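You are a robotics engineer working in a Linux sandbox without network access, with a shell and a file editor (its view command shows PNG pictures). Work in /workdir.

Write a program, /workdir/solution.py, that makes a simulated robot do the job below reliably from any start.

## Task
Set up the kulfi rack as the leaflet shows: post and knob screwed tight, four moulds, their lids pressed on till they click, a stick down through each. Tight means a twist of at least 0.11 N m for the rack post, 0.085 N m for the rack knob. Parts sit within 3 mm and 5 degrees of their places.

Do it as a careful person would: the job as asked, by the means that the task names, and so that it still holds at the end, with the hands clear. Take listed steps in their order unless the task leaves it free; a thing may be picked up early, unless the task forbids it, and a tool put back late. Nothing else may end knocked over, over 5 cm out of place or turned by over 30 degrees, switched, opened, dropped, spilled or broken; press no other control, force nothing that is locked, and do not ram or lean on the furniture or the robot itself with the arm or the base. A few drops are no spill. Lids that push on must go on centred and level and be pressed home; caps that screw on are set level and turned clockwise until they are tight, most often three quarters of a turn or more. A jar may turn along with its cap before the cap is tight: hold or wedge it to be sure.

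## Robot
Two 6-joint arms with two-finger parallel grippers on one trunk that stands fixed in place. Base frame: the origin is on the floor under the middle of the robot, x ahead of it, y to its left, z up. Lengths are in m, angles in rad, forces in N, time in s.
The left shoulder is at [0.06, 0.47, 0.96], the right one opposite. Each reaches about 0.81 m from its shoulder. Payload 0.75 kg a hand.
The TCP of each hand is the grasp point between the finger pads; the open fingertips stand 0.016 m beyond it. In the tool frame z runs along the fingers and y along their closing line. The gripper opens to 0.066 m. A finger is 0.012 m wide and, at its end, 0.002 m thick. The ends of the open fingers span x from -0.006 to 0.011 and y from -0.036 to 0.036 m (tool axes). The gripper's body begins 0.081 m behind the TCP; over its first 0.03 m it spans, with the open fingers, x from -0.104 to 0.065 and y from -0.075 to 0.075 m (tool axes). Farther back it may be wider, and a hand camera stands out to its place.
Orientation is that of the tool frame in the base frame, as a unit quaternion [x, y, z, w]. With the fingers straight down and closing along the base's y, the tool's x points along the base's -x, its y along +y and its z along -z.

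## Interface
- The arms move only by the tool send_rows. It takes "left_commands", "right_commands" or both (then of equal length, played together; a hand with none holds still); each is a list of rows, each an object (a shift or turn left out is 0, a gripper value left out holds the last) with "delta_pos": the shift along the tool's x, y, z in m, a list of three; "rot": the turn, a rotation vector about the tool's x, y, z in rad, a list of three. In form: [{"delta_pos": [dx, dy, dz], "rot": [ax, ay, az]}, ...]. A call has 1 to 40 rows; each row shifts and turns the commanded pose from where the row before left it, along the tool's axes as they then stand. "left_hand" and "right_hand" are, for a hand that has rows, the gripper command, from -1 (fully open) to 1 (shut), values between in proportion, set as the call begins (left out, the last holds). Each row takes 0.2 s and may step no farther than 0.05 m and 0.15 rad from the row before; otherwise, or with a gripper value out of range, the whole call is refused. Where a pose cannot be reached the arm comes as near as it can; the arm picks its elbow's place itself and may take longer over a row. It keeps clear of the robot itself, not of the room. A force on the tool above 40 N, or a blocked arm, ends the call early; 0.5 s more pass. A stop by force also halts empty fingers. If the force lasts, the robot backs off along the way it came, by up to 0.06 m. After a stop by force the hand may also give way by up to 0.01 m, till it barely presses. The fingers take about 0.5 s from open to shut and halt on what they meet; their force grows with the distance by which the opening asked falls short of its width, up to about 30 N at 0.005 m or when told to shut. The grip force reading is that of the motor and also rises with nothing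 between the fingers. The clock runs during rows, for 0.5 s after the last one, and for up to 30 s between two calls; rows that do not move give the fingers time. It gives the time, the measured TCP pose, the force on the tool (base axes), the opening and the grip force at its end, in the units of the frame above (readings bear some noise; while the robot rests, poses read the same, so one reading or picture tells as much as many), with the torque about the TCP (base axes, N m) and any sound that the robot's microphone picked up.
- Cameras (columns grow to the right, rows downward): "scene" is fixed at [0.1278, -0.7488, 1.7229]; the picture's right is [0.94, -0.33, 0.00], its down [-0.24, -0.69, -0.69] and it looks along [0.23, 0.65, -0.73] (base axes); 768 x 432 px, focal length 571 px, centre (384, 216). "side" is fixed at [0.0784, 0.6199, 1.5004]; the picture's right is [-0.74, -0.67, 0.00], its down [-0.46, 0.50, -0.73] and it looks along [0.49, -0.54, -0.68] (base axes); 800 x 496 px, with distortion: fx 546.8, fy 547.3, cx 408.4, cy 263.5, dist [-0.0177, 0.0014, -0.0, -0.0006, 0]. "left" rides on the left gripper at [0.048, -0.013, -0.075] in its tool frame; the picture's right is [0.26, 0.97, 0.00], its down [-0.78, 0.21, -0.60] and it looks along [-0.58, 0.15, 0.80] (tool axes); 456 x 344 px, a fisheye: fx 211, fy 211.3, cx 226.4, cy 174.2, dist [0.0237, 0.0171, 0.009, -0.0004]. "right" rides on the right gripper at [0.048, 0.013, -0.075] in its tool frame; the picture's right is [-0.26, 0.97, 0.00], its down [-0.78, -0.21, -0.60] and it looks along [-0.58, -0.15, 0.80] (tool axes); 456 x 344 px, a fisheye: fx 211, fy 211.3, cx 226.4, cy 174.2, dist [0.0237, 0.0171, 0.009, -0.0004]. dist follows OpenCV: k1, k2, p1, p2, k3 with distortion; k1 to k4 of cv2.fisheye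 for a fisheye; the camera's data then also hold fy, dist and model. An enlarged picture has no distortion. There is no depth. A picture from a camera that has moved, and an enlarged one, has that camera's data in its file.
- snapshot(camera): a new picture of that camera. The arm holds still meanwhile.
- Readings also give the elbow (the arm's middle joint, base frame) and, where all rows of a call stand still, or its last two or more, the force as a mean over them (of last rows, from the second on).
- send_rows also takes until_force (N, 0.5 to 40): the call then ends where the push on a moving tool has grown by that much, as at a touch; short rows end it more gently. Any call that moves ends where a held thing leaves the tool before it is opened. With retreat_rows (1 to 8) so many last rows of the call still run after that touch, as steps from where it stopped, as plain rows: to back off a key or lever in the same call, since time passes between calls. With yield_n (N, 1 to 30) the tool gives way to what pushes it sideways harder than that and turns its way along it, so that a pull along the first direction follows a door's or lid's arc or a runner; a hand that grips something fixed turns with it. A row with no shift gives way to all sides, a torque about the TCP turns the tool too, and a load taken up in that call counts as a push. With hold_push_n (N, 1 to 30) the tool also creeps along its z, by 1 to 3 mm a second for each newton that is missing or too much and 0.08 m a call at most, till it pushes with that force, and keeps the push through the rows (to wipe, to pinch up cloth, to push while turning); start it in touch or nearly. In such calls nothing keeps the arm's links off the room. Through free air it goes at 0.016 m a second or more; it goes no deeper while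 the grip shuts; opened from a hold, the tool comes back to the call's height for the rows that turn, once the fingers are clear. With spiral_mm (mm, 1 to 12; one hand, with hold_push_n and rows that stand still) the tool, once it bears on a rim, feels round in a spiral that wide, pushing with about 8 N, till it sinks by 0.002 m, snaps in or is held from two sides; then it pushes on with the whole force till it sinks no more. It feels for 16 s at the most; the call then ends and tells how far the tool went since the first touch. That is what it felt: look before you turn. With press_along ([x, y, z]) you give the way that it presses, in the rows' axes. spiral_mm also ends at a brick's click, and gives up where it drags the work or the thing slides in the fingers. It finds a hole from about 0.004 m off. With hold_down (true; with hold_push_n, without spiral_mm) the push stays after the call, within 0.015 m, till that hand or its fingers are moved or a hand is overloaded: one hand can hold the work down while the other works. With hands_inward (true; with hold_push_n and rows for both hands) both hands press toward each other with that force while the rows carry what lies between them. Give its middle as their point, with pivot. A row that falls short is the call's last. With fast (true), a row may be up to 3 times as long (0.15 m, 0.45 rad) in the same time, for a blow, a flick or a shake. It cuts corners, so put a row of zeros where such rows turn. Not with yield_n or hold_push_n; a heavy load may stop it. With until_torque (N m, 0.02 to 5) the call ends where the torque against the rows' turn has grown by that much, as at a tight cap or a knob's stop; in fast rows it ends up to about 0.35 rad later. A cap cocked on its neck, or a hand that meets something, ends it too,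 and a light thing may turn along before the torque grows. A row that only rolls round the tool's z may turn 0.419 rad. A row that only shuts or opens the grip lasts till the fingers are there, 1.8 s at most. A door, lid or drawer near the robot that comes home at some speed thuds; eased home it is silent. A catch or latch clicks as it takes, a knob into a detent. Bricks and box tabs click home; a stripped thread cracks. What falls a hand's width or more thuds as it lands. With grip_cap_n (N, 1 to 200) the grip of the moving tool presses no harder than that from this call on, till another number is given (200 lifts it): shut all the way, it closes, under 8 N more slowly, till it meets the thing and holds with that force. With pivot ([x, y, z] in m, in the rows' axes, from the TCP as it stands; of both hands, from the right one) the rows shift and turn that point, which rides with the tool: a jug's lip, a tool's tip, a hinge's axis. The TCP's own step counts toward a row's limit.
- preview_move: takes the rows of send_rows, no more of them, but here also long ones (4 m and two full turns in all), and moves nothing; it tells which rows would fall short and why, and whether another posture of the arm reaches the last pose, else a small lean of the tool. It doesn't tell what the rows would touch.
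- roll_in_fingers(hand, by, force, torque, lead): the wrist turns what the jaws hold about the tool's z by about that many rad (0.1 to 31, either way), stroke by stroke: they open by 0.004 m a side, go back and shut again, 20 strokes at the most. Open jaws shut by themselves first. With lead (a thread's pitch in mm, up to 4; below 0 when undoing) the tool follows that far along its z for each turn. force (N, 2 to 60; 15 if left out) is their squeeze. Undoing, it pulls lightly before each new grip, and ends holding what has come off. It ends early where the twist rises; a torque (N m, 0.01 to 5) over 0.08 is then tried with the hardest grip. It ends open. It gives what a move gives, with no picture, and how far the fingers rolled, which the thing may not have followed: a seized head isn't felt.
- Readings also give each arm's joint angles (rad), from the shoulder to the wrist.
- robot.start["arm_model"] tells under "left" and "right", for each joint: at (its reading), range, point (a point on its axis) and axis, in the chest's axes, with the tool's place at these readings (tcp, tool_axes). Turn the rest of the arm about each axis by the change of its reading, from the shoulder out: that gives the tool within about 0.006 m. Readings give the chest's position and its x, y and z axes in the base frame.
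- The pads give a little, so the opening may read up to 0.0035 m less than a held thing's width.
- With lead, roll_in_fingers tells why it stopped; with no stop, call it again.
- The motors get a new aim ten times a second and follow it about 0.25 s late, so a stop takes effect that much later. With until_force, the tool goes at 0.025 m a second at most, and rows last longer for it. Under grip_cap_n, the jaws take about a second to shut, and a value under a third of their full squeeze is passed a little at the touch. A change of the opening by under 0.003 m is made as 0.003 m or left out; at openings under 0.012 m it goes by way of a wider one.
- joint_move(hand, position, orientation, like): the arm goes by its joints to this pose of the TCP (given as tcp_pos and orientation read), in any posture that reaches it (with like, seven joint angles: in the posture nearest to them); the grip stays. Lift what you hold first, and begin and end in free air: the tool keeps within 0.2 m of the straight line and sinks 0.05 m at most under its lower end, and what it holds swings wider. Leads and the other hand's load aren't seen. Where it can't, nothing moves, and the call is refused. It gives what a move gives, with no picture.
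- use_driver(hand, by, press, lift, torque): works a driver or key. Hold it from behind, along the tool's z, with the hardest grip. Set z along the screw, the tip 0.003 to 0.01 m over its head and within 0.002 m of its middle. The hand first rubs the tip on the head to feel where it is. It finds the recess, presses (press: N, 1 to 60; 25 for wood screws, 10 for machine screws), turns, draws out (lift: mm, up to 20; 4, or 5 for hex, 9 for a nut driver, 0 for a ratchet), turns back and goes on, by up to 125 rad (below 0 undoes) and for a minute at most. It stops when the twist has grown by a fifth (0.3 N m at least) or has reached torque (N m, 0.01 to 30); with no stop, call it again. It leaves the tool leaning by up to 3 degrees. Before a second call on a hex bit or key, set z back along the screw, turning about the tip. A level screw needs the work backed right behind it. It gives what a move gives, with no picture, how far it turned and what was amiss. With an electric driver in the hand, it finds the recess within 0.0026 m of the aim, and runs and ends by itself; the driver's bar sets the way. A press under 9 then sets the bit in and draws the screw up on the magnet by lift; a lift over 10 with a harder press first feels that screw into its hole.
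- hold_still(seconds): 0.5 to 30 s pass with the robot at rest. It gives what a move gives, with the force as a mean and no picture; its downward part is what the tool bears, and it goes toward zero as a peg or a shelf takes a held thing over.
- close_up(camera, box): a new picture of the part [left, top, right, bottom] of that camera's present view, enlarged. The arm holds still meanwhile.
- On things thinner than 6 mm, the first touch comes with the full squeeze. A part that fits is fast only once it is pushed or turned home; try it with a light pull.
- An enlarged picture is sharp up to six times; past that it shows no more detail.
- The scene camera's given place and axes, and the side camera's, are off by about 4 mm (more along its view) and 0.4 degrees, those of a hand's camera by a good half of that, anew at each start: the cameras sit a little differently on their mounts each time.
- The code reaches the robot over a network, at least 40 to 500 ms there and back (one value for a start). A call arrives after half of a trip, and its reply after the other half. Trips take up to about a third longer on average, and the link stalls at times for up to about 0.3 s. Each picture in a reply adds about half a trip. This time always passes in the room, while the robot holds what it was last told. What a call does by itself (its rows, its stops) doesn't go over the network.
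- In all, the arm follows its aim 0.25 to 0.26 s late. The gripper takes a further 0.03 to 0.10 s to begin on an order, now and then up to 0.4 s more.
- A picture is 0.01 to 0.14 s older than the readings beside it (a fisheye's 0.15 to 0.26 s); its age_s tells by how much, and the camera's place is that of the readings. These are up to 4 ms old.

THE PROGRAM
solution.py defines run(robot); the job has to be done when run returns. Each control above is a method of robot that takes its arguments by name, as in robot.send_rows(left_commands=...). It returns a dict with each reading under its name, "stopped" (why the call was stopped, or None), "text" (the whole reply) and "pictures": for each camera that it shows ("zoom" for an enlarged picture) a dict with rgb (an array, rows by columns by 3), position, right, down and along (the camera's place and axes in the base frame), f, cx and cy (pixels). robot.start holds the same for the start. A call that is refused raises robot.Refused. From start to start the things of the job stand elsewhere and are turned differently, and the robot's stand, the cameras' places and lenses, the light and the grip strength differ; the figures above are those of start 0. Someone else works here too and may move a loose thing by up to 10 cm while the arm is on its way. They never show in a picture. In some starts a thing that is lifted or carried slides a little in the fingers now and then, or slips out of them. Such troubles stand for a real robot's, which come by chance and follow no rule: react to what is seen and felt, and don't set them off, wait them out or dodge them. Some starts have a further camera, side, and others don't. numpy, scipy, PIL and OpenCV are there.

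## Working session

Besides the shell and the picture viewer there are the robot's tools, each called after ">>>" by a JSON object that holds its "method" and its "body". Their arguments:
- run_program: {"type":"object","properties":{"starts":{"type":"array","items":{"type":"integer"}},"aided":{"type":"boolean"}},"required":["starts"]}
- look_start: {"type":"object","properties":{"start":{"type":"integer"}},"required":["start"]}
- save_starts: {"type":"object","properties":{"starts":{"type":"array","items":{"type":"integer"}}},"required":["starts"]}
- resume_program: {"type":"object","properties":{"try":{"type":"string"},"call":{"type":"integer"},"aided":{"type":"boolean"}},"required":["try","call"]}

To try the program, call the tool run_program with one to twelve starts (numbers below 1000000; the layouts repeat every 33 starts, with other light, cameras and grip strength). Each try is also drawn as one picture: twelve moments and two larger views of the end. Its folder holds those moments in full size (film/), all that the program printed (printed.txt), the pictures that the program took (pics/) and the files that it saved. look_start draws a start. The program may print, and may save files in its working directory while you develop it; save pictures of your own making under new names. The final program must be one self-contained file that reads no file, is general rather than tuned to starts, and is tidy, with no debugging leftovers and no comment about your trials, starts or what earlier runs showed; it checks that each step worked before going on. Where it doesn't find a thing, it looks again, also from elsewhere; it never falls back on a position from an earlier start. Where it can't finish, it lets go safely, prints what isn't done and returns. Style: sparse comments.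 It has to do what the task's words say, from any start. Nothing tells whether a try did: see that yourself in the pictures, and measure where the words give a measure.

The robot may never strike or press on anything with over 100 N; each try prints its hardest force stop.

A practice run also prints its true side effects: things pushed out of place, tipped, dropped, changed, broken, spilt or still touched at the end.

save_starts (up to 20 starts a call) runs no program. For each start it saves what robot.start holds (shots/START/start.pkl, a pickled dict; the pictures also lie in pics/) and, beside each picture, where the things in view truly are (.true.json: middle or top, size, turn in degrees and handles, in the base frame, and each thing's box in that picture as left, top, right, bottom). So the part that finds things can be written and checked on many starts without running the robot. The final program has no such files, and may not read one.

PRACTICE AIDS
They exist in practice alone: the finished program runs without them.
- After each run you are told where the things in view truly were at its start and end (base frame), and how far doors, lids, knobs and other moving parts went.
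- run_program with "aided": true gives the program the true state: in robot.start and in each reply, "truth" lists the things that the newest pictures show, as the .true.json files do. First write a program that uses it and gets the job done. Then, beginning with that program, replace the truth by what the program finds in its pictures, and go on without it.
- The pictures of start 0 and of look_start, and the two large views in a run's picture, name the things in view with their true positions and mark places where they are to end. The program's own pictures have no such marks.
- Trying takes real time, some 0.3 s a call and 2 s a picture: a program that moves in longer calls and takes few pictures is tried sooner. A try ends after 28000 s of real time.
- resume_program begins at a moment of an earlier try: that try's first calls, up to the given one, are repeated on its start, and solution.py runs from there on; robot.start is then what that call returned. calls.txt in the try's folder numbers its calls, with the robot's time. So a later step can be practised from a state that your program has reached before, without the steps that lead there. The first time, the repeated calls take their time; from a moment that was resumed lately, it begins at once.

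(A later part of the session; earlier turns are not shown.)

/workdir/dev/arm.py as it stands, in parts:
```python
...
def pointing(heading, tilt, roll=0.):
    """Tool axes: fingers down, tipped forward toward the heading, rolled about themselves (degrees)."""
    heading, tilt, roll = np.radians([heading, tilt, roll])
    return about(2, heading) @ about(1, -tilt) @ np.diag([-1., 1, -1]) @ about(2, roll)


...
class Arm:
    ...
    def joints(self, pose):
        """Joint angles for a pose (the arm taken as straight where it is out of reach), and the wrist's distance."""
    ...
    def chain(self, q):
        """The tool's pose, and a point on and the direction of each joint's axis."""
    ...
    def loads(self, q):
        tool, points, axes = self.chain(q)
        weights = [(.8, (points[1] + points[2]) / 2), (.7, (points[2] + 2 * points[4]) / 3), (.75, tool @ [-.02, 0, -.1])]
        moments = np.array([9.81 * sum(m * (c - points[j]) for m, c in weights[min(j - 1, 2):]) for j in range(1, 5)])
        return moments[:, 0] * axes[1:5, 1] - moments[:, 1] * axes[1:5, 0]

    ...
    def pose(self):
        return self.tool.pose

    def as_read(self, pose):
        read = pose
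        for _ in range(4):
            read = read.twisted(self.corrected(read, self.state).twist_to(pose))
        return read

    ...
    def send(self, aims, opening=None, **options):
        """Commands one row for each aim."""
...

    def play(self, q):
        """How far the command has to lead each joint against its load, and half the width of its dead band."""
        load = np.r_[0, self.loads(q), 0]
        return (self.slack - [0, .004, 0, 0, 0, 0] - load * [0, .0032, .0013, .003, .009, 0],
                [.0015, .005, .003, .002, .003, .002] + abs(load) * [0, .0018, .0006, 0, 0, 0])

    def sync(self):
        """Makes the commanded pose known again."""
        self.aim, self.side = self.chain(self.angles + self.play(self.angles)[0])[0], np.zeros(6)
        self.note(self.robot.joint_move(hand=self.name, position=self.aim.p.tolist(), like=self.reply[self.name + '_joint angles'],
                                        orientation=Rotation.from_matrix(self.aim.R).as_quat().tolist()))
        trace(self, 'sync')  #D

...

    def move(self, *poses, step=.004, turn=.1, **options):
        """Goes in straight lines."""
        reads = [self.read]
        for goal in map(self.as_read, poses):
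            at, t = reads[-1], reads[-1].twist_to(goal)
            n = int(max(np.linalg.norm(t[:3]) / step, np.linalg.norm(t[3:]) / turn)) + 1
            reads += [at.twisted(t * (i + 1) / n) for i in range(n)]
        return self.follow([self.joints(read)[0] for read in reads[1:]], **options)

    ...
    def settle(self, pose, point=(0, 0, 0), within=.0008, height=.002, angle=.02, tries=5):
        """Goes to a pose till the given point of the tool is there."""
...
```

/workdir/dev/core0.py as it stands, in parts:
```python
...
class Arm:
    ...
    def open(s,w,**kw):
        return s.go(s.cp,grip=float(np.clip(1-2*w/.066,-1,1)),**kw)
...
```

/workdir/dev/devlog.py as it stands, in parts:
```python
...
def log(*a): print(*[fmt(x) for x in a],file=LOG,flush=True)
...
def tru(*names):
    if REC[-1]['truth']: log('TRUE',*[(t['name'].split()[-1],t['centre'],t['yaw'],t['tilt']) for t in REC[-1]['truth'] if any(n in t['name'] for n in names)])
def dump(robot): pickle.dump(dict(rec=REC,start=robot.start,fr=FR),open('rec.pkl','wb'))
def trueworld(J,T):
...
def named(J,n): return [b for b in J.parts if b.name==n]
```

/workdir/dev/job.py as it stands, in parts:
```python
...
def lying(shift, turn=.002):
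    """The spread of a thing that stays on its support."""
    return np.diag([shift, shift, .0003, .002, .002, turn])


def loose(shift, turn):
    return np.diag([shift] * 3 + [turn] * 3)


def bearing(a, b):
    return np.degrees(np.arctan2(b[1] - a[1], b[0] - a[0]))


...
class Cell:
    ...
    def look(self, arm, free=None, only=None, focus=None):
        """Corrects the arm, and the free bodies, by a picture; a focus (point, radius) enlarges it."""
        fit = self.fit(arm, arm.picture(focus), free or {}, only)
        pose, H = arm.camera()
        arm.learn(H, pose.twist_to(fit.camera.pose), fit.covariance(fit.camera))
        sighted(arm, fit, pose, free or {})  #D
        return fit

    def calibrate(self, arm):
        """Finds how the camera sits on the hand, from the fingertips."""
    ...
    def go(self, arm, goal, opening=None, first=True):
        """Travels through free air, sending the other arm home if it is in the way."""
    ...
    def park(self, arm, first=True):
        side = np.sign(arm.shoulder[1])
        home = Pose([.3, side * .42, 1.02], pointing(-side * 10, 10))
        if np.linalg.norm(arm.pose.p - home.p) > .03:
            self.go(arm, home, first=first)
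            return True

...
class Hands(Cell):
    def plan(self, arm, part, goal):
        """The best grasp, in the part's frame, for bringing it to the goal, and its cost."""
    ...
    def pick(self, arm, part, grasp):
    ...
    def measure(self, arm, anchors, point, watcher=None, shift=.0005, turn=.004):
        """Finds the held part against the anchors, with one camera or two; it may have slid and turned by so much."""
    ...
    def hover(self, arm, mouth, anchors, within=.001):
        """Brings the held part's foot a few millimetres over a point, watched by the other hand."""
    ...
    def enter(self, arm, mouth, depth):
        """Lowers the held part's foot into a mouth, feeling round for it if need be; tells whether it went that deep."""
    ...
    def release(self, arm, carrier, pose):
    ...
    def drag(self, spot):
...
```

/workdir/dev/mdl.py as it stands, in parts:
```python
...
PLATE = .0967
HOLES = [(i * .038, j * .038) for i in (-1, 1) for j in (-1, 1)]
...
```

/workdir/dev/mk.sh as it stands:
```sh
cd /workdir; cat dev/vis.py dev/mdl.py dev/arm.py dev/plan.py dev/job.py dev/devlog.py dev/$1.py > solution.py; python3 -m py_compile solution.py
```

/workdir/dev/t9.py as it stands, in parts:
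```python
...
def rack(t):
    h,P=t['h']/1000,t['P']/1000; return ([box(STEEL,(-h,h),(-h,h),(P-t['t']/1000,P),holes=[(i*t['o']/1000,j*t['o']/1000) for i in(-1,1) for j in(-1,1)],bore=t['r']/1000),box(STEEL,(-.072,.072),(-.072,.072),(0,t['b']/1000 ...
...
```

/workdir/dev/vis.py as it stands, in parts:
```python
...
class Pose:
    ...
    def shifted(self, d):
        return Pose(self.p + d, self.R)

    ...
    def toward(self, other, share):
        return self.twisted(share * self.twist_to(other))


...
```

```bash
cd /workdir/runs; for d in 006_* 007* 014* 017* 018* 019*; do echo $d $(wc -l < $d/calls.txt) $(tail -n1 $d/calls.txt) pics $(ls $d/pics | grep -c png); stat -c '   %y %n' $d/solution.py $d/calls.txt $d/film.png $d/log.txt 2>/dev/null; ls --full-time $d/pics | sed -n '2p;$p' | cut -c30-; done; cat 019*/printed.txt | tail; nproc; uptime
```

```text
006_start0 96 96 115.3 s send_rows pics 52
   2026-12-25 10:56:26.237903114 +0000 006_start0/solution.py
   1970-01-01 00:00:00.000000000 +0000 006_start0/calls.txt
   1970-01-01 00:00:00.000000000 +0000 006_start0/film.png
   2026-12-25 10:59:12.966182845 +0000 006_start0/log.txt
71 1970-01-01 00:00:00.000000000 +0000 000_left.json
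46 1970-01-01 00:00:00.000000000 +0000 112_zoom.png
006_start12 96 96 134.6 s send_rows pics 52
   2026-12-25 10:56:23.098329331 +0000 006_start12/solution.py
   1970-01-01 00:00:00.000000000 +0000 006_start12/calls.txt
   1970-01-01 00:00:00.000000000 +0000 006_start12/film.png
   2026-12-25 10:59:23.602183233 +0000 006_start12/log.txt
73 1970-01-01 00:00:00.000000000 +0000 000_left.json
89 1970-01-01 00:00:00.000000000 +0000 115_zoom.png
006_start5 96 96 124.2 s send_rows pics 52
   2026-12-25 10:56:20.925392361 +0000 006_start5/solution.py
   1970-01-01 00:00:00.000000000 +0000 006_start5/calls.txt
   1970-01-01 00:00:00.000000000 +0000 006_start5/film.png
   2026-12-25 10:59:19.442595780 +0000 006_start5/log.txt
73 1970-01-01 00:00:00.000000000 +0000 000_left.json
99 1970-01-01 00:00:00.000000000 +0000 113_zoom.png
007_start25 55 55 86.1 s close_up pics 42
   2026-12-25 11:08:54.926174419 +0000 007_start25/solution.py
   1970-01-01 00:00:00.000000000 +0000 007_start25/calls.txt
   1970-01-01 00:00:00.000000000 +0000 007_start25/film.png
   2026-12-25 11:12:28.418211918 +0000 007_start25/log.txt
72 1970-01-01 00:00:00.000000000 +0000 000_left.json
41 1970-01-01 00:00:00.000000000 +0000 068_zoom.png
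014_start12 277 277 504.0 s send_rows pics 65
   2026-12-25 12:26:48.274080286 +0000 014_start12/solution.py
   1970-01-01 00:00:00.000000000 +0000 014_start12/calls.txt
   1970-01-01 00:00:00.000000000 +0000 014_start12/film.png
   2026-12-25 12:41:02.214406133 +0000 014_start12/log.txt
73 1970-01-01 00:00:00.000000000 +0000 000_left.json
76 1970-01-01 00:00:00.000000000 +0000 319_right.png
017_start12 301 301 642.2 s snapshot pics 77
   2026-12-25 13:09:28.818988725 +0000 017_start12/solution.py
   1970-01-01 00:00:00.000000000 +0000 017_start12/calls.txt
   1970-01-01 00:00:00.000000000 +0000 017_start12/film.png
   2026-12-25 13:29:24.810512220 +0000 017_start12/log.txt
73 1970-01-01 00:00:00.000000000 +0000 000_left.json
12 1970-01-01 00:00:00.000000000 +0000 347_left.png
018_start12 446 446 907.7 s snapshot pics 114
   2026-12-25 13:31:57.371896255 +0000 018_start12/solution.py
   1970-01-01 00:00:00.000000000 +0000 018_start12/calls.txt
   1970-01-01 00:00:00.000000000 +0000 018_start12/film.png
   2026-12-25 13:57:49.138574512 +0000 018_start12/log.txt
73 1970-01-01 00:00:00.000000000 +0000 000_left.json
23 1970-01-01 00:00:00.000000000 +0000 498_right.png
019_start12 351 351 728.1 s close_up pics 86
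   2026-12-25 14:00:32.107666619 +0000 019_start12/solution.py
   1970-01-01 00:00:00.000000000 +0000 019_start12/calls.txt
   1970-01-01 00:00:00.000000000 +0000 019_start12/film.png
   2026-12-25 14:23:17.930630388 +0000 019_start12/log.txt
73 1970-01-01 00:00:00.000000000 +0000 000_left.json
71 1970-01-01 00:00:00.000000000 +0000 400_zoom.png
  File "solution.py", line 1144, in run
    try: main(robot,J,J.left,J.right)
         ~~~~^^^^^^^^^^^^^^^^^^^^^^^^
  File "solution.py", line 1156, in main
    log('## mould'); h=J.offer(L,holes); holes.remove(h); at[h]=m; J.put_mould(m,h); tru('kulfi rack')
                                                                   ~~~~~~~~~~~^^^^^
  File "solution.py", line 1072, in put_mould
    low = next(h for h in np.arange(.002, .04, .002) if room.gap(arm, self.aim(arm, top + part.foot + Z * h), part.opening) > .008)
StopIteration
2
 14:25:23 up  3:52,  0 users,  load average: 0.06, 0.07, 0.02
```

View /workdir/runs/019_start12/film.png

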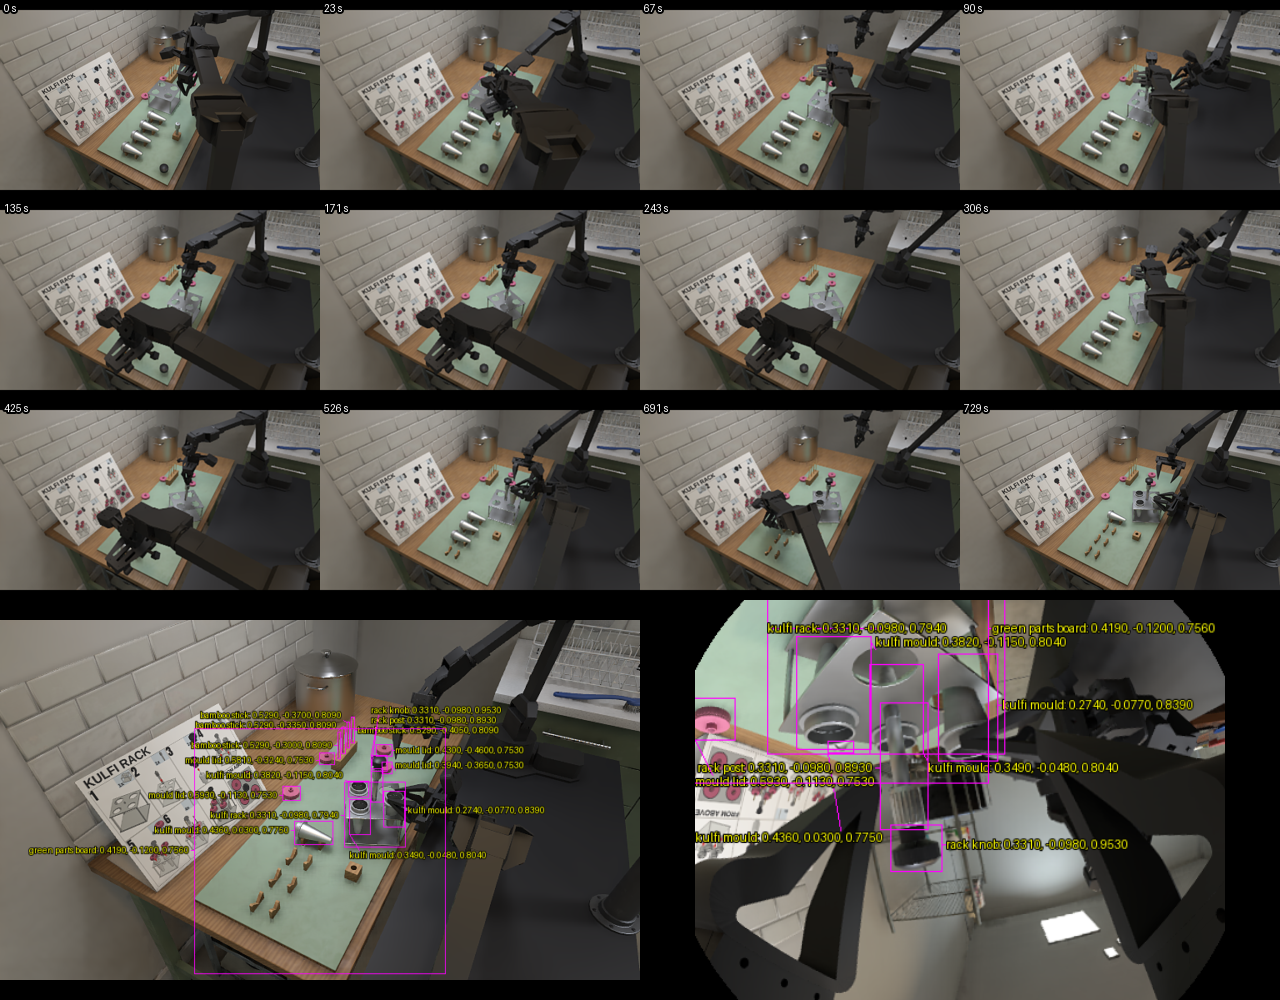

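```bash
cd /workdir; awk '/^## mould/{n++} n==2' runs/019*/log.txt | cut -c1-150; grep -h "heard\|sound" runs/01*/log.txt | cut -c1-220 | head -5; cat dev/top.py
```

```text
## mould
 . 559 l send 30 [299.7 419.8 1021] lag [-1 -1 -5] F [7 -3 1] Tz 0.04 op 60.2 0
  go miss [0 0 -1 3 2 -2] q [-0.21 -0.29 1.98 0.01 1.27 -0.04]
 . 564 r send 19 {'right_hand': -0.6969696969696968} [335.9 -93.8 1016] lag [-1 -2 3] F [-9 -12 -5] Tz 0.03 op 56 0
  go miss [0 1 -6 0 -1 -4] q [0.94 0.58 1.01 0 1.55 0]
pic 55 r  [0.8 -0.6 -0.2] [0.1 0 0] 969 0.7 (rack <[335.6 -93.4 741.5] z[0.001 0.002 1.0]> 254 0.7)
 . 567 r send 9 [333.5 -93.6 989.6] lag [-1 -1 7] F [1 0 3] Tz 0 op 56 0
 . 569 r send 3 [334.9 -94 987.1] lag [-2 0 7] F [2 3 4] Tz -0.01 op 56 0
 . 570 r send 2 [334.9 -93.8 986.7] lag [-1 -1 7] F [0 2 4] Tz -0.06 op 56 0
pic 56 r  [-0.2 0.1 0] [0 0 0] 949 0.69
 . 573 r send 7 [335.4 -93.7 966.7] lag [-1 0 8] F [1 2 4] Tz -0.01 op 56 0
 . 575 r send 2 [335.4 -93.8 966.2] lag [-1 -1 8] F [1 2 4] Tz 0.07 op 56 0
 . 576 r send 2 [335.3 -94 965.4] lag [-1 -1 8] F [0 1 4] Tz -0.01 op 56 0
 . 578 r roll -1.4 -1.387 [335.5 -93.4 963] lag [-1 -1 5] F [3 4 4] Tz -0.03 op 56 0
 . 580 r send 4 {'right_hand': 1.0} [335.9 -93.3 962.8] lag [0 0 5] F [-3 -6 0] Tz -0.03 op 34.3 32
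 . 581 r send 3 [334.8 -94.1 965.6] lag [-2 -2 -15] F [-4 -5 -13] Tz 0.01 op 34.3 32
 . 587 r roll 2.79 2.787 [335.4 -94 967] lag [-2 -2 -14] F [-2 -3 -11] Tz 0.06 op 34.3 32
 . 589 r send 4 {'right_hand': -0.6969696969696968} [335.5 -94 969.6] lag [-2 -2 -11] F [3 4 -2] Tz -0.01 op 56.3 0
 . 590 r roll -1.4 -1.389 [336 -93.3 972.1] lag [-1 -1 -9] F [2 5 -2] Tz -0.01 op 56.3 0
 . 593 r send 9 [337.1 -92.2 1011] lag [0 1 -13] F [0 0 -6] Tz 0.02 op 56.3 0
pic 58 r  [0.9 -0.7 0.2] [0.1 0 0] 931 0.69 (rack <[330.6 -97.5 741.6] z[0.0 0.001 1.0]> 268 0.69)
 . 601 r send 19 [299.2 -419.6 1027] lag [0 0 6] F [7 2 3] Tz -0.03 op 56.3 0
  go miss [1 0 -7 2 1 -3] q [0.21 -0.29 1.98 -0.01 1.27 0.04]
plan mould [1.6, 1.7, 1.8, 2.0, 2.4, 3.1, 3.8, 7.2]
 . 607 l send 26 {'left_hand': -0.8181818181818181} [488.3 184.9 832.3] lag [-3 4 -6] F [-15 5 2] Tz 0.05 op 60.2 0
  go miss [1 -2 -2 0 3 -3] q [-0.37 1.02 0.98 -0.61 1.36 -0.08]
pic 59 l  [0.4 0.5 1.4] [-0.2 0 0] 749 0.64 (mould <[471.1 180.4 774.8] z[1.0 0.0 0.001]> 168 0.58)
 . 611 l send 10 [491 184.1 800.6] lag [-3 3 -3] F [-5 3 4] Tz -0.13 op 60.2 0
 . 612 l send 2 [489.1 184 798.3] lag [-4 3 -5] F [-12 6 3] Tz 0.16 op 60.2 0
pic 60 l  [0.1 0 0.3] [0 0 0] 598 0.62 (mould <[470.5 180.3 774.5] z[1.0 0.001 0.001]> 180 0.55)
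 . 615 l send 5 [489 183.9 783.9] lag [-2 3 -2] F [3 0 4] Tz -0.2 op 60.2 0
 . 616 l send 2 [489.3 183.5 779.3] lag [-4 4 -5] F [-14 6 4] Tz 0.06 op 60.2 0
 . 617 l send 2 [487.2 184.4 776.9] lag [-9 6 -26] F [17 -6 -7] Tz -0.18 op 60.2 0
 . 619 l send 2 [487.9 184.2 779.6] lag [-11 6 -28] F [9 -3 -6] Tz -0.02 op 60.2 0
 . 620 l send 2 [490.3 183 782.3] lag [-9 6 -26] F [0 0 -5] Tz 0.13 op 60.2 0
at grasp [1.25 -0.59 1.99 -0.98 -3.58 -1.09]
 . 622 l send 4 {'left_hand': 1.0} [490.4 182.2 783.3] lag [-9 5 -25] F [7 -3 0] Tz 0.03 op 42.3 32
 . 626 l send 14 [491 182.2 841.1] lag [-6 4 -29] F [0 0 -8] Tz 0.16 op 42.3 32
pic 61 l  [-0.2 0 0.8] [0 0 0] 739 0.64 (mould <[471.2 179.3 835.0] z[1.0 -0.011 0.014]> 169 0.56)
 . 633 l send 26 [356.4 -24.7 977.4] lag [-1 2 -4] F [-3 4 3] Tz -0.24 op 42.3 32
  go miss [1 -1 -1 -1 8 2] q [-0.7 0.88 1.06 -1.29 1.29 1.86]
pic 62 l  [-1.7 -0.4 -0.1] [0.3 0 -0.3] 512 0.68 (mould <[351.6 -32.3 955.3] z[-0.014 -0.008 1.0]> 148 0.61)
 . 641 r send 32 {'right_hand': -1.0} [243.4 -66.7 938.3] lag [0 -2 8] F [-1 2 5] Tz -0.26 op 66.1 0
  go miss [0 0 -10 -6 -7 -5] q [1.48 0.46 1.75 -1.08 0.99 1.96]
pic 63 r  [-1.4 0.8 2.1] [0.1 0.2 0] 1020 0.7
 . 644 l send 6 [352.1 -39.3 967.3] lag [-1 4 -8] F [-11 12 1] Tz -0.32 op 42.3 32
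 . 646 l send 3 [352.3 -40.3 960.1] lag [0 2 -4] F [1 0 4] Tz -0.05 op 42.3 32
pic 64 l  [-0.1 -0.3 0] [0 0 0] 187 0.61 (mould <[349.4 -47.6 938.7] z[0.0 -0.003 1.0]> 138 0.57)
pic 65 r zoom [0.5 0.5 -0.3] [0 -0.1 0] 483 0.5 (mould <[349.9 -46.6 938.9] z[-0.0 -0.002 1.0]> 67 0.04)
over [1.3 0.2 17.7] [0 -0.002 1]
 . 648 l send 3 [351.4 -40.5 953.2] lag [-1 2 -4] F [2 -2 4] Tz -0.29 op 42.3 32
pic 66 l  [0.1 0.1 -0.2] [0 0 0] 205 0.62 (mould <[348.8 -47.5 932.2] z[0.003 -0.002 1.0]> 140 0.57)
pic 67 r zoom [0.1 0 -0.2] [0 0 0] 478 0.5 (mould <[349.7 -45.7 932.5] z[0.002 -0.003 1.0]> 83 0.12)
over [0.9 1.2 11.2] [0.002 -0.003 1]
 . 652 l send 4 [351.4 -41.7 943.5] lag [0 2 -5] F [0 4 3] Tz -0.27 op 42.3 32
over [-0.72 1.05 1.8] [0.005 -0.005 1]
 . 655 l send 14 [350.5 -42.2 894.1] lag [-2 2 -4] F [0 1 4] Tz -0.31 op 42.3 32
pic 68 l  [-0.6 1.6 0.5] [0 0 0] 362 0.63 (mould <[347.5 -47.5 873.4] z[-0.003 -0.002 1.0]> 141 0.61)
pic 69 r zoom [-0.1 0.2 -0.2] [0 0 0] 489 0.59 (mould <[348.1 -47.1 872.9] z[-0.013 -0.014 1.0]> 140 0.62)
foot [-0.4 -0.5 34.6] [-0.013 -0.014 1]
 . 662 l send 18 [350.9 -42.1 863.7] lag [-2 4 -5] F [-1 5 5] Tz -0.33 op 42.3 31
foot 0.002 [-0.77 -1.28 3.95] [-0.019 -0.015 1]
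 . 663 l send 4 {'left_hand': -0.8181818181818181} [350.4 -42.6 860.9] lag [-3 3 -8] F [-8 9 5] Tz -0.13 op 60.5 0
 . 666 l send 11 [357 -27.4 898.7] lag [-5 0 -29] F [9 -9 -7] Tz 0.32 op 60.5 0
pic 70 r zoom [-0.9 0.6 0] [0 -0.1 -0.1] 805 0.51 (mould <[351.2 -47.3 837.3] z[-0.029 0.004 1.0]> 137 0.71)
left at <[2.6 -0.6 -0.9] z[-0.029 0.004 1.0]>
 . 674 r send 30 [300.9 -419.6 1028] lag [2 1 6] F [8 3 2] Tz 0.02 op 66.1 0
  go miss [-1 0 -8 6 0 -2] q [0.21 -0.29 1.98 -0.01 1.27 0.04]
TRUE (rack [0.331, -0.098, 0.794] 25 0)
266 l send 4 {'left_hand': -0.6363636363636362} [468.2, -120.0, 976.6] lag [-1.0, -2.0, 9.0] F [3.0, -4.0, 2.0] Tz -0.16 op 54.2 0 ['heard: thud, thud']
 . 374 l send 4 {'left_hand': -0.6969696969696968} [331.5 -90.9 976] lag [-3 0 -24] F [-4 6 -2] Tz 0.09 op 56.3 0 heard: thud
 . 284 l send 12 [333.5 -74.6 1029] lag [0 -3 -34] F [3 -4 -5] Tz 0.03 op 56.3 0 heard: thud, thud
from dbg import *
def top(W,k=420,extra=None):
    im=np.full((int(.62*k),int(1.15*k),3),255,np.uint8); f=lambda p:(int((.5-p[1])*k),int((.76-p[0])*k))
    for sy in(.47,-.47):
        for r in(.555,.75): cv2.circle(im,f((.06,sy)),int(r*k),(200,200,200),1,cv2.LINE_AA)
    for b in W:
        if b.name=='table': continue
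        for pc in b.pieces:
            P=b.pose@pc.edges(np.array([0,0,9.]))[0]; c={GREEN:(0,160,0),STEEL:(90,90,90),WOOD:(0,100,180),PINK:(180,0,255),BLACK:(0,0,0)}.get(pc.stuff,(255,0,0))
            cv2.polylines(im,[cv2.convexHull(np.array([f(p) for p in P]))],True,c,1)
    return im
if __name__=='__main__':
    mont([top(world(s)) for s in range(33)],5,400,'/tmp/b.png',list(range(33)))
```

```bash
cd /workdir; python3 - <<'E'
s=open('dev/arm.py').read()
s=s.replace('''    def play(self, q):
        """How far the command has to lead each joint against its load, and half the width of its dead band."""
        load = np.r_[0, self.loads(q), 0]
''','''    def torques(self, q, force):
        tool, points, axes = self.chain(q)
        return (axes * np.cross(tool.p - points, force)).sum(1)

    def play(self, q, push=0):
        """How far the command has to lead each joint against its load, and half the width of its dead band."""
        load = np.r_[0, self.loads(q), 0] - push
''')
s=s.replace('''    def move(self, *poses,''','''    def press(self, pose, newtons, **options):
        """Leans toward a pose so as to push straight down there with about that force."""
        q = self.joints(self.as_read(pose))[0]
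        push = self.torques(q, -Z * newtons)
        sag, band = self.play(q, push)
        self.side = np.where(abs(push) > .2, np.sign(push), self.side)
        aim = self.chain(q + sag + self.side * band)[0]
        return self.send([self.aim.toward(aim, share) for share in (.25, .5, .75, 1, 1)], **options)

    def move(self, *poses,''')
open('dev/arm.py','w').write(s)
E
cat > dev/e8.py <<'E'
import os
V={'12':0,'45':1,'78':2,'111':3}[os.getcwd().split('start')[-1]] if 'start' in os.getcwd() else 0
def run(robot):
    J=Hands(robot); log('cwd',os.getcwd(),V)
    try: main(robot,J,J.left,J.right)
    finally: dump(robot)
def main(robot,J,L,R):
    L.sync(); R.sync(); trueworld(J,robot.start['truth']); B=J.board.pose; rack=J.rack
    J.go(R,Pose([B.p[0]-.1,B.p[1]-.2,.95],pointing(30,10))); J.calibrate(R); J.look(R)
    J.go(L,Pose([B.p[0]-.13,B.p[1]+.27,.95],pointing(-30,10))); J.calibrate(L); J.look(L)
    J.drag(np.array([.335,-.09,.742])); J.park(R)
    m=sorted(named(J,'mould'),key=lambda b:-b.pose.p[1])[0]
    hole=min(HOLES,key=lambda h:(rack.pose@[*h,0])@[1,-1,0]); top=rack.pose@[*hole,PLATE]; part=m; arm=L
    log('## mould'); J.pick(arm,part,J.plan(arm,part,Pose(top+Z*.012))[0]); J.measure(arm,None,top,shift=.002,turn=.04)
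    J.hover(arm,top,[rack],.003); arm.move(J.aim(arm,top+part.foot+Z*.008)); J.release(arm,rack,Pose(top)); tru('kulfi'); J.park(L)
    log('## lid'); part=sorted(named(J,'lid'),key=lambda b:b.pose.p[0])[V%2]; arm=R; top=m.pose@[0,0,.014]
    part.tilts=[[20],[40],[30],[55]][V]
    J.pick(arm,part,J.plan(arm,part,Pose(top-Z*.011))[0]); J.measure(arm,None,top,shift=.002,turn=.04)
    J.hover(arm,top,[m,rack])
    arm.move(J.aim(arm,top-Z*.006),step=.001,free=False); log('foot',(part.pose.p-top)*1000,part.pose.z)
    J.measure(arm,[m,rack],top,L); log('foot',(part.pose.p-top)*1000,part.pose.z); tru('lid','kulfi')
    if V==2:
        J.release(arm,rack,Pose(top-Z*.004)); tru('lid')
        at=Pose(part.pose@[0,0,.022+.016],pointing(bearing(arm.shoulder,top),0)); at=at.shifted(-at.R@[.0035,0,0])
        J.go(arm,at.shifted(Z*.03),0); J.look(arm); arm.settle(at.shifted(Z*.004)); arm.move(at,free=False); home=at.shifted(-Z*.004)
    else: home=arm.pose.shifted(-Z*.003)
    for n in (5,10,15,20,25,30,35):
        r=arm.press(home,n); log('press',n,(arm.pose.p-home.p)*1000,arm.force,r['stopped'])
        if 'click' in r['text'] or r['stopped']: break
    J.look(L,{part:loose(.002,.02)},focus=(top,.04)); log('lid at',(part.pose.p-top)*1000,part.pose.z); tru('lid','kulfi')
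    arm.press(arm.pose,0)
    if V==2: arm.move(arm.pose.shifted(Z*.04))
    else: J.release(arm,rack,Pose(top-Z*.011))
    J.look(arm,{rack:lying(.002,.02),part:loose(.002,.01)},focus=(top,.04)); log('lid at',(part.pose.p-top)*1000,part.pose.z); tru('lid','kulfi')
    log('## stick'); lid=part; part=sorted(named(J,'stick'),key=lambda b:b.pose.p[1])[0]; top=lid.pose@[0,0,.022]
    J.pick(arm,part,J.plan(arm,part,Pose(top-Z*.1))[0]); arm.move(arm.pose.shifted(Z*.02)); J.measure(arm,None,top,shift=.002,turn=.04)
    J.hover(arm,top,[lid],.0006); log('in',J.enter(arm,top,.004)); J.measure(arm,[lid],top,L); log('foot',(part.pose.p-top)*1000,part.pose.z); tru('stick')
    if part.pose.p[2]<top[2]-.003:
        for h in (-.015,-.05,-.09,-.10,-.11,-.117):
            arm.move(J.aim(arm,top+Z*h),step=.003,free=False); log('foot',h,(part.pose.p-top)*1000,part.pose.z,arm.force)
            if h in(-.015,-.09,-.117): J.look(L,focus=(top,.04)); tru('stick')
            if part.pose.p[2]-top[2]>h+.008: break
    J.release(arm,rack,Pose(top-Z*.1)); tru('stick','lid')
    J.park(R); J.park(L)
E
sh dev/mk.sh e8
```

```text
(no output)
```

>>> {"method": "run_program", "body": {"starts": [12,45,78,111], "aided": true}}

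```text
start 12: the program ran to its end; ended at 285 s after 135 calls; force stops 0; side effects: none; picture: runs/020_start12/film.png
truly, at the start (base frame, m): kulfi mould middle [0.436, 0.03, 0.775], turned -90.0 degrees; bamboo stick middle [0.529, -0.3, 0.809], turned -90.0 degrees; kulfi mould middle [0.436, 0.105, 0.775], turned -90.0 degrees; bamboo stick middle [0.529, -0.335, 0.809], turned -90.0 degrees; kulfi mould middle [0.436, 0.18, 0.775], turned -90.0 degrees; bamboo stick middle [0.529, -0.37, 0.809], turned -90.0 degrees; kulfi mould middle [0.436, 0.255, 0.775], turned -90.0 degrees; bamboo stick middle [0.529, -0.405, 0.809], turned -90.0 degrees; rack post middle [0.304, 0.08, 0.796], turned -90.0 degrees; rack knob middle [0.28, 0.262, 0.757], turned 83.0 degrees; mould lid middle [0.43, -0.46, 0.753], turned 113.0 degrees; mould lid middle [0.394, -0.365, 0.753], turned 91.0 degrees; mould lid middle [0.593, -0.113, 0.753], turned 70.0 degrees; mould lid middle [0.581, -0.324, 0.753], turned 62.0 degrees; kulfi rack middle [0.469, -0.12, 0.794], turned -90.0 degrees; green parts board middle [0.419, -0.12, 0.756], turned -90.0 degrees
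truly, at the end (base frame, m): kulfi mould middle [0.436, 0.03, 0.775], turned -90.0 degrees; bamboo stick middle [0.529, -0.3, 0.809], turned -90.0 degrees; kulfi mould middle [0.436, 0.105, 0.775], turned -90.0 degrees; bamboo stick middle [0.529, -0.335, 0.809], turned -90.0 degrees; kulfi mould middle [0.436, 0.18, 0.775], turned -90.0 degrees; bamboo stick middle [0.529, -0.37, 0.809], turned -90.0 degrees; kulfi mould middle [0.299, -0.051, 0.804], turned -76.0 degrees; bamboo stick middle [0.299, -0.05, 0.827], turned -90.0 degrees; rack post middle [0.304, 0.08, 0.796], turned -90.0 degrees; rack knob middle [0.28, 0.262, 0.757], turned 83.0 degrees; mould lid middle [0.43, -0.46, 0.753], turned 113.0 degrees; mould lid middle [0.299, -0.051, 0.853], turned 155.0 degrees; mould lid middle [0.593, -0.113, 0.753], turned 70.0 degrees; mould lid middle [0.581, -0.324, 0.753], turned 62.0 degrees; kulfi rack middle [0.336, -0.091, 0.794], turned -91.0 degrees; green parts board middle [0.419, -0.12, 0.756], turned -90.0 degrees

start 45: the program ran to its end; ended at 240 s after 138 calls; force stops 0; side effects: none; picture: runs/020_start45/film.png
truly, at the start (base frame, m): kulfi mould middle [0.436, 0.03, 0.775], turned -90.0 degrees; bamboo stick middle [0.529, -0.3, 0.809], turned -90.0 degrees; kulfi mould middle [0.436, 0.105, 0.775], turned -90.0 degrees; bamboo stick middle [0.529, -0.335, 0.809], turned -90.0 degrees; kulfi mould middle [0.436, 0.18, 0.775], turned -90.0 degrees; bamboo stick middle [0.529, -0.37, 0.809], turned -90.0 degrees; kulfi mould middle [0.436, 0.255, 0.775], turned -90.0 degrees; bamboo stick middle [0.529, -0.405, 0.809], turned -90.0 degrees; rack post middle [0.304, 0.08, 0.796], turned -90.0 degrees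; rack knob middle [0.28, 0.262, 0.757], turned 83.0 degrees; mould lid middle [0.43, -0.46, 0.753], turned 113.0 degrees; mould lid middle [0.394, -0.365, 0.753], turned 91.0 degrees; mould lid middle [0.593, -0.113, 0.753], turned 70.0 degrees; mould lid middle [0.581, -0.324, 0.753], turned 62.0 degrees; kulfi rack middle [0.469, -0.12, 0.794], turned -90.0 degrees; green parts board middle [0.419, -0.12, 0.756], turned -90.0 degrees
truly, at the end (base frame, m): kulfi mould middle [0.436, 0.03, 0.775], turned -90.0 degrees; bamboo stick middle [0.529, -0.3, 0.809], turned -90.0 degrees; kulfi mould middle [0.436, 0.105, 0.775], turned -90.0 degrees; bamboo stick middle [0.529, -0.335, 0.809], turned -90.0 degrees; kulfi mould middle [0.436, 0.18, 0.775], turned -90.0 degrees; bamboo stick middle [0.529, -0.37, 0.809], turned -90.0 degrees; kulfi mould middle [0.299, -0.051, 0.804], turned -76.0 degrees; bamboo stick middle [0.299, -0.052, 0.827], turned -91.0 degrees; rack post middle [0.304, 0.08, 0.796], turned -90.0 degrees; rack knob middle [0.28, 0.262, 0.757], turned 83.0 degrees; mould lid middle [0.299, -0.051, 0.853], turned 127.0 degrees; mould lid middle [0.394, -0.365, 0.753], turned 91.0 degrees; mould lid middle [0.593, -0.113, 0.753], turned 70.0 degrees; mould lid middle [0.581, -0.324, 0.753], turned 62.0 degrees; kulfi rack middle [0.335, -0.091, 0.794], turned -91.0 degrees; green parts board middle [0.419, -0.12, 0.756], turned -90.0 degrees

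start 78: the program ran to its end; ended at 263 s after 142 calls; force stops 0; side effects: none; picture: runs/020_start78/film.png
truly, at the start (base frame, m): kulfi mould middle [0.436, 0.03, 0.775], turned -90.0 degrees; bamboo stick middle [0.529, -0.3, 0.809], turned -90.0 degrees; kulfi mould middle [0.436, 0.105, 0.775], turned -90.0 degrees; bamboo stick middle [0.529, -0.335, 0.809], turned -90.0 degrees; kulfi mould middle [0.436, 0.18, 0.775], turned -90.0 degrees; bamboo stick middle [0.529, -0.37, 0.809], turned -90.0 degrees; kulfi mould middle [0.436, 0.255, 0.775], turned -90.0 degrees; bamboo stick middle [0.529, -0.405, 0.809], turned -90.0 degrees; rack post middle [0.304, 0.08, 0.796], turned -90.0 degrees; rack knob middle [0.28, 0.262, 0.757], turned 83.0 degrees; mould lid middle [0.43, -0.46, 0.753], turned 113.0 degrees; mould lid middle [0.394, -0.365, 0.753], turned 91.0 degrees; mould lid middle [0.593, -0.113, 0.753], turned 70.0 degrees; mould lid middle [0.581, -0.324, 0.753], turned 62.0 degrees; kulfi rack middle [0.469, -0.12, 0.794], turned -90.0 degrees; green parts board middle [0.419, -0.12, 0.756], turned -90.0 degrees
truly, at the end (base frame, m): kulfi mould middle [0.436, 0.03, 0.775], turned -90.0 degrees; bamboo stick middle [0.529, -0.3, 0.809], turned -90.0 degrees; kulfi mould middle [0.436, 0.105, 0.775], turned -90.0 degrees; bamboo stick middle [0.529, -0.335, 0.809], turned -90.0 degrees; kulfi mould middle [0.436, 0.18, 0.775], turned -90.0 degrees; bamboo stick middle [0.529, -0.37, 0.809], turned -90.0 degrees; kulfi mould middle [0.299, -0.051, 0.804], turned -73.0 degrees; bamboo stick middle [0.299, -0.052, 0.828], turned -89.0 degrees; rack post middle [0.304, 0.08, 0.796], turned -90.0 degrees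; rack knob middle [0.28, 0.262, 0.757], turned 83.0 degrees; mould lid middle [0.43, -0.46, 0.753], turned 113.0 degrees; mould lid middle [0.299, -0.051, 0.853], turned 126.0 degrees; mould lid middle [0.593, -0.113, 0.753], turned 70.0 degrees; mould lid middle [0.581, -0.324, 0.753], turned 62.0 degrees; kulfi rack middle [0.336, -0.091, 0.794], turned -91.0 degrees; green parts board middle [0.419, -0.12, 0.756], turned -90.0 degrees

start 111: the program ran to its end; ended at 269 s after 147 calls; force stops 0; side effects: none; picture: runs/020_start111/film.png
truly, at the start (base frame, m): kulfi mould middle [0.436, 0.03, 0.775], turned -90.0 degrees; bamboo stick middle [0.529, -0.3, 0.809], turned -90.0 degrees; kulfi mould middle [0.436, 0.105, 0.775], turned -90.0 degrees; bamboo stick middle [0.529, -0.335, 0.809], turned -90.0 degrees; kulfi mould middle [0.436, 0.18, 0.775], turned -90.0 degrees; bamboo stick middle [0.529, -0.37, 0.809], turned -90.0 degrees; kulfi mould middle [0.436, 0.255, 0.775], turned -90.0 degrees; bamboo stick middle [0.529, -0.405, 0.809], turned -90.0 degrees; rack post middle [0.304, 0.08, 0.796], turned -90.0 degrees; rack knob middle [0.28, 0.262, 0.757], turned 83.0 degrees; mould lid middle [0.43, -0.46, 0.753], turned 113.0 degrees; mould lid middle [0.394, -0.365, 0.753], turned 91.0 degrees; mould lid middle [0.593, -0.113, 0.753], turned 70.0 degrees; mould lid middle [0.581, -0.324, 0.753], turned 62.0 degrees; kulfi rack middle [0.469, -0.12, 0.794], turned -90.0 degrees; green parts board middle [0.419, -0.12, 0.756], turned -90.0 degrees
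truly, at the end (base frame, m): kulfi mould middle [0.436, 0.03, 0.775], turned -90.0 degrees; bamboo stick middle [0.529, -0.3, 0.809], turned -90.0 degrees; kulfi mould middle [0.436, 0.105, 0.775], turned -90.0 degrees; bamboo stick middle [0.529, -0.335, 0.809], turned -90.0 degrees; kulfi mould middle [0.436, 0.18, 0.775], turned -90.0 degrees; bamboo stick middle [0.529, -0.37, 0.809], turned -90.0 degrees; kulfi mould middle [0.298, -0.049, 0.804], turned 156.0 degrees; bamboo stick middle [0.298, -0.049, 0.827], turned -89.0 degrees; rack post middle [0.304, 0.08, 0.796], turned -90.0 degrees; rack knob middle [0.28, 0.262, 0.757], turned 83.0 degrees; mould lid middle [0.298, -0.049, 0.853], turned 149.0 degrees; mould lid middle [0.394, -0.365, 0.753], turned 91.0 degrees; mould lid middle [0.593, -0.113, 0.753], turned 70.0 degrees; mould lid middle [0.581, -0.324, 0.753], turned 62.0 degrees; kulfi rack middle [0.335, -0.089, 0.794], turned -91.0 degrees; green parts board middle [0.419, -0.12, 0.756], turned -90.0 degrees
```

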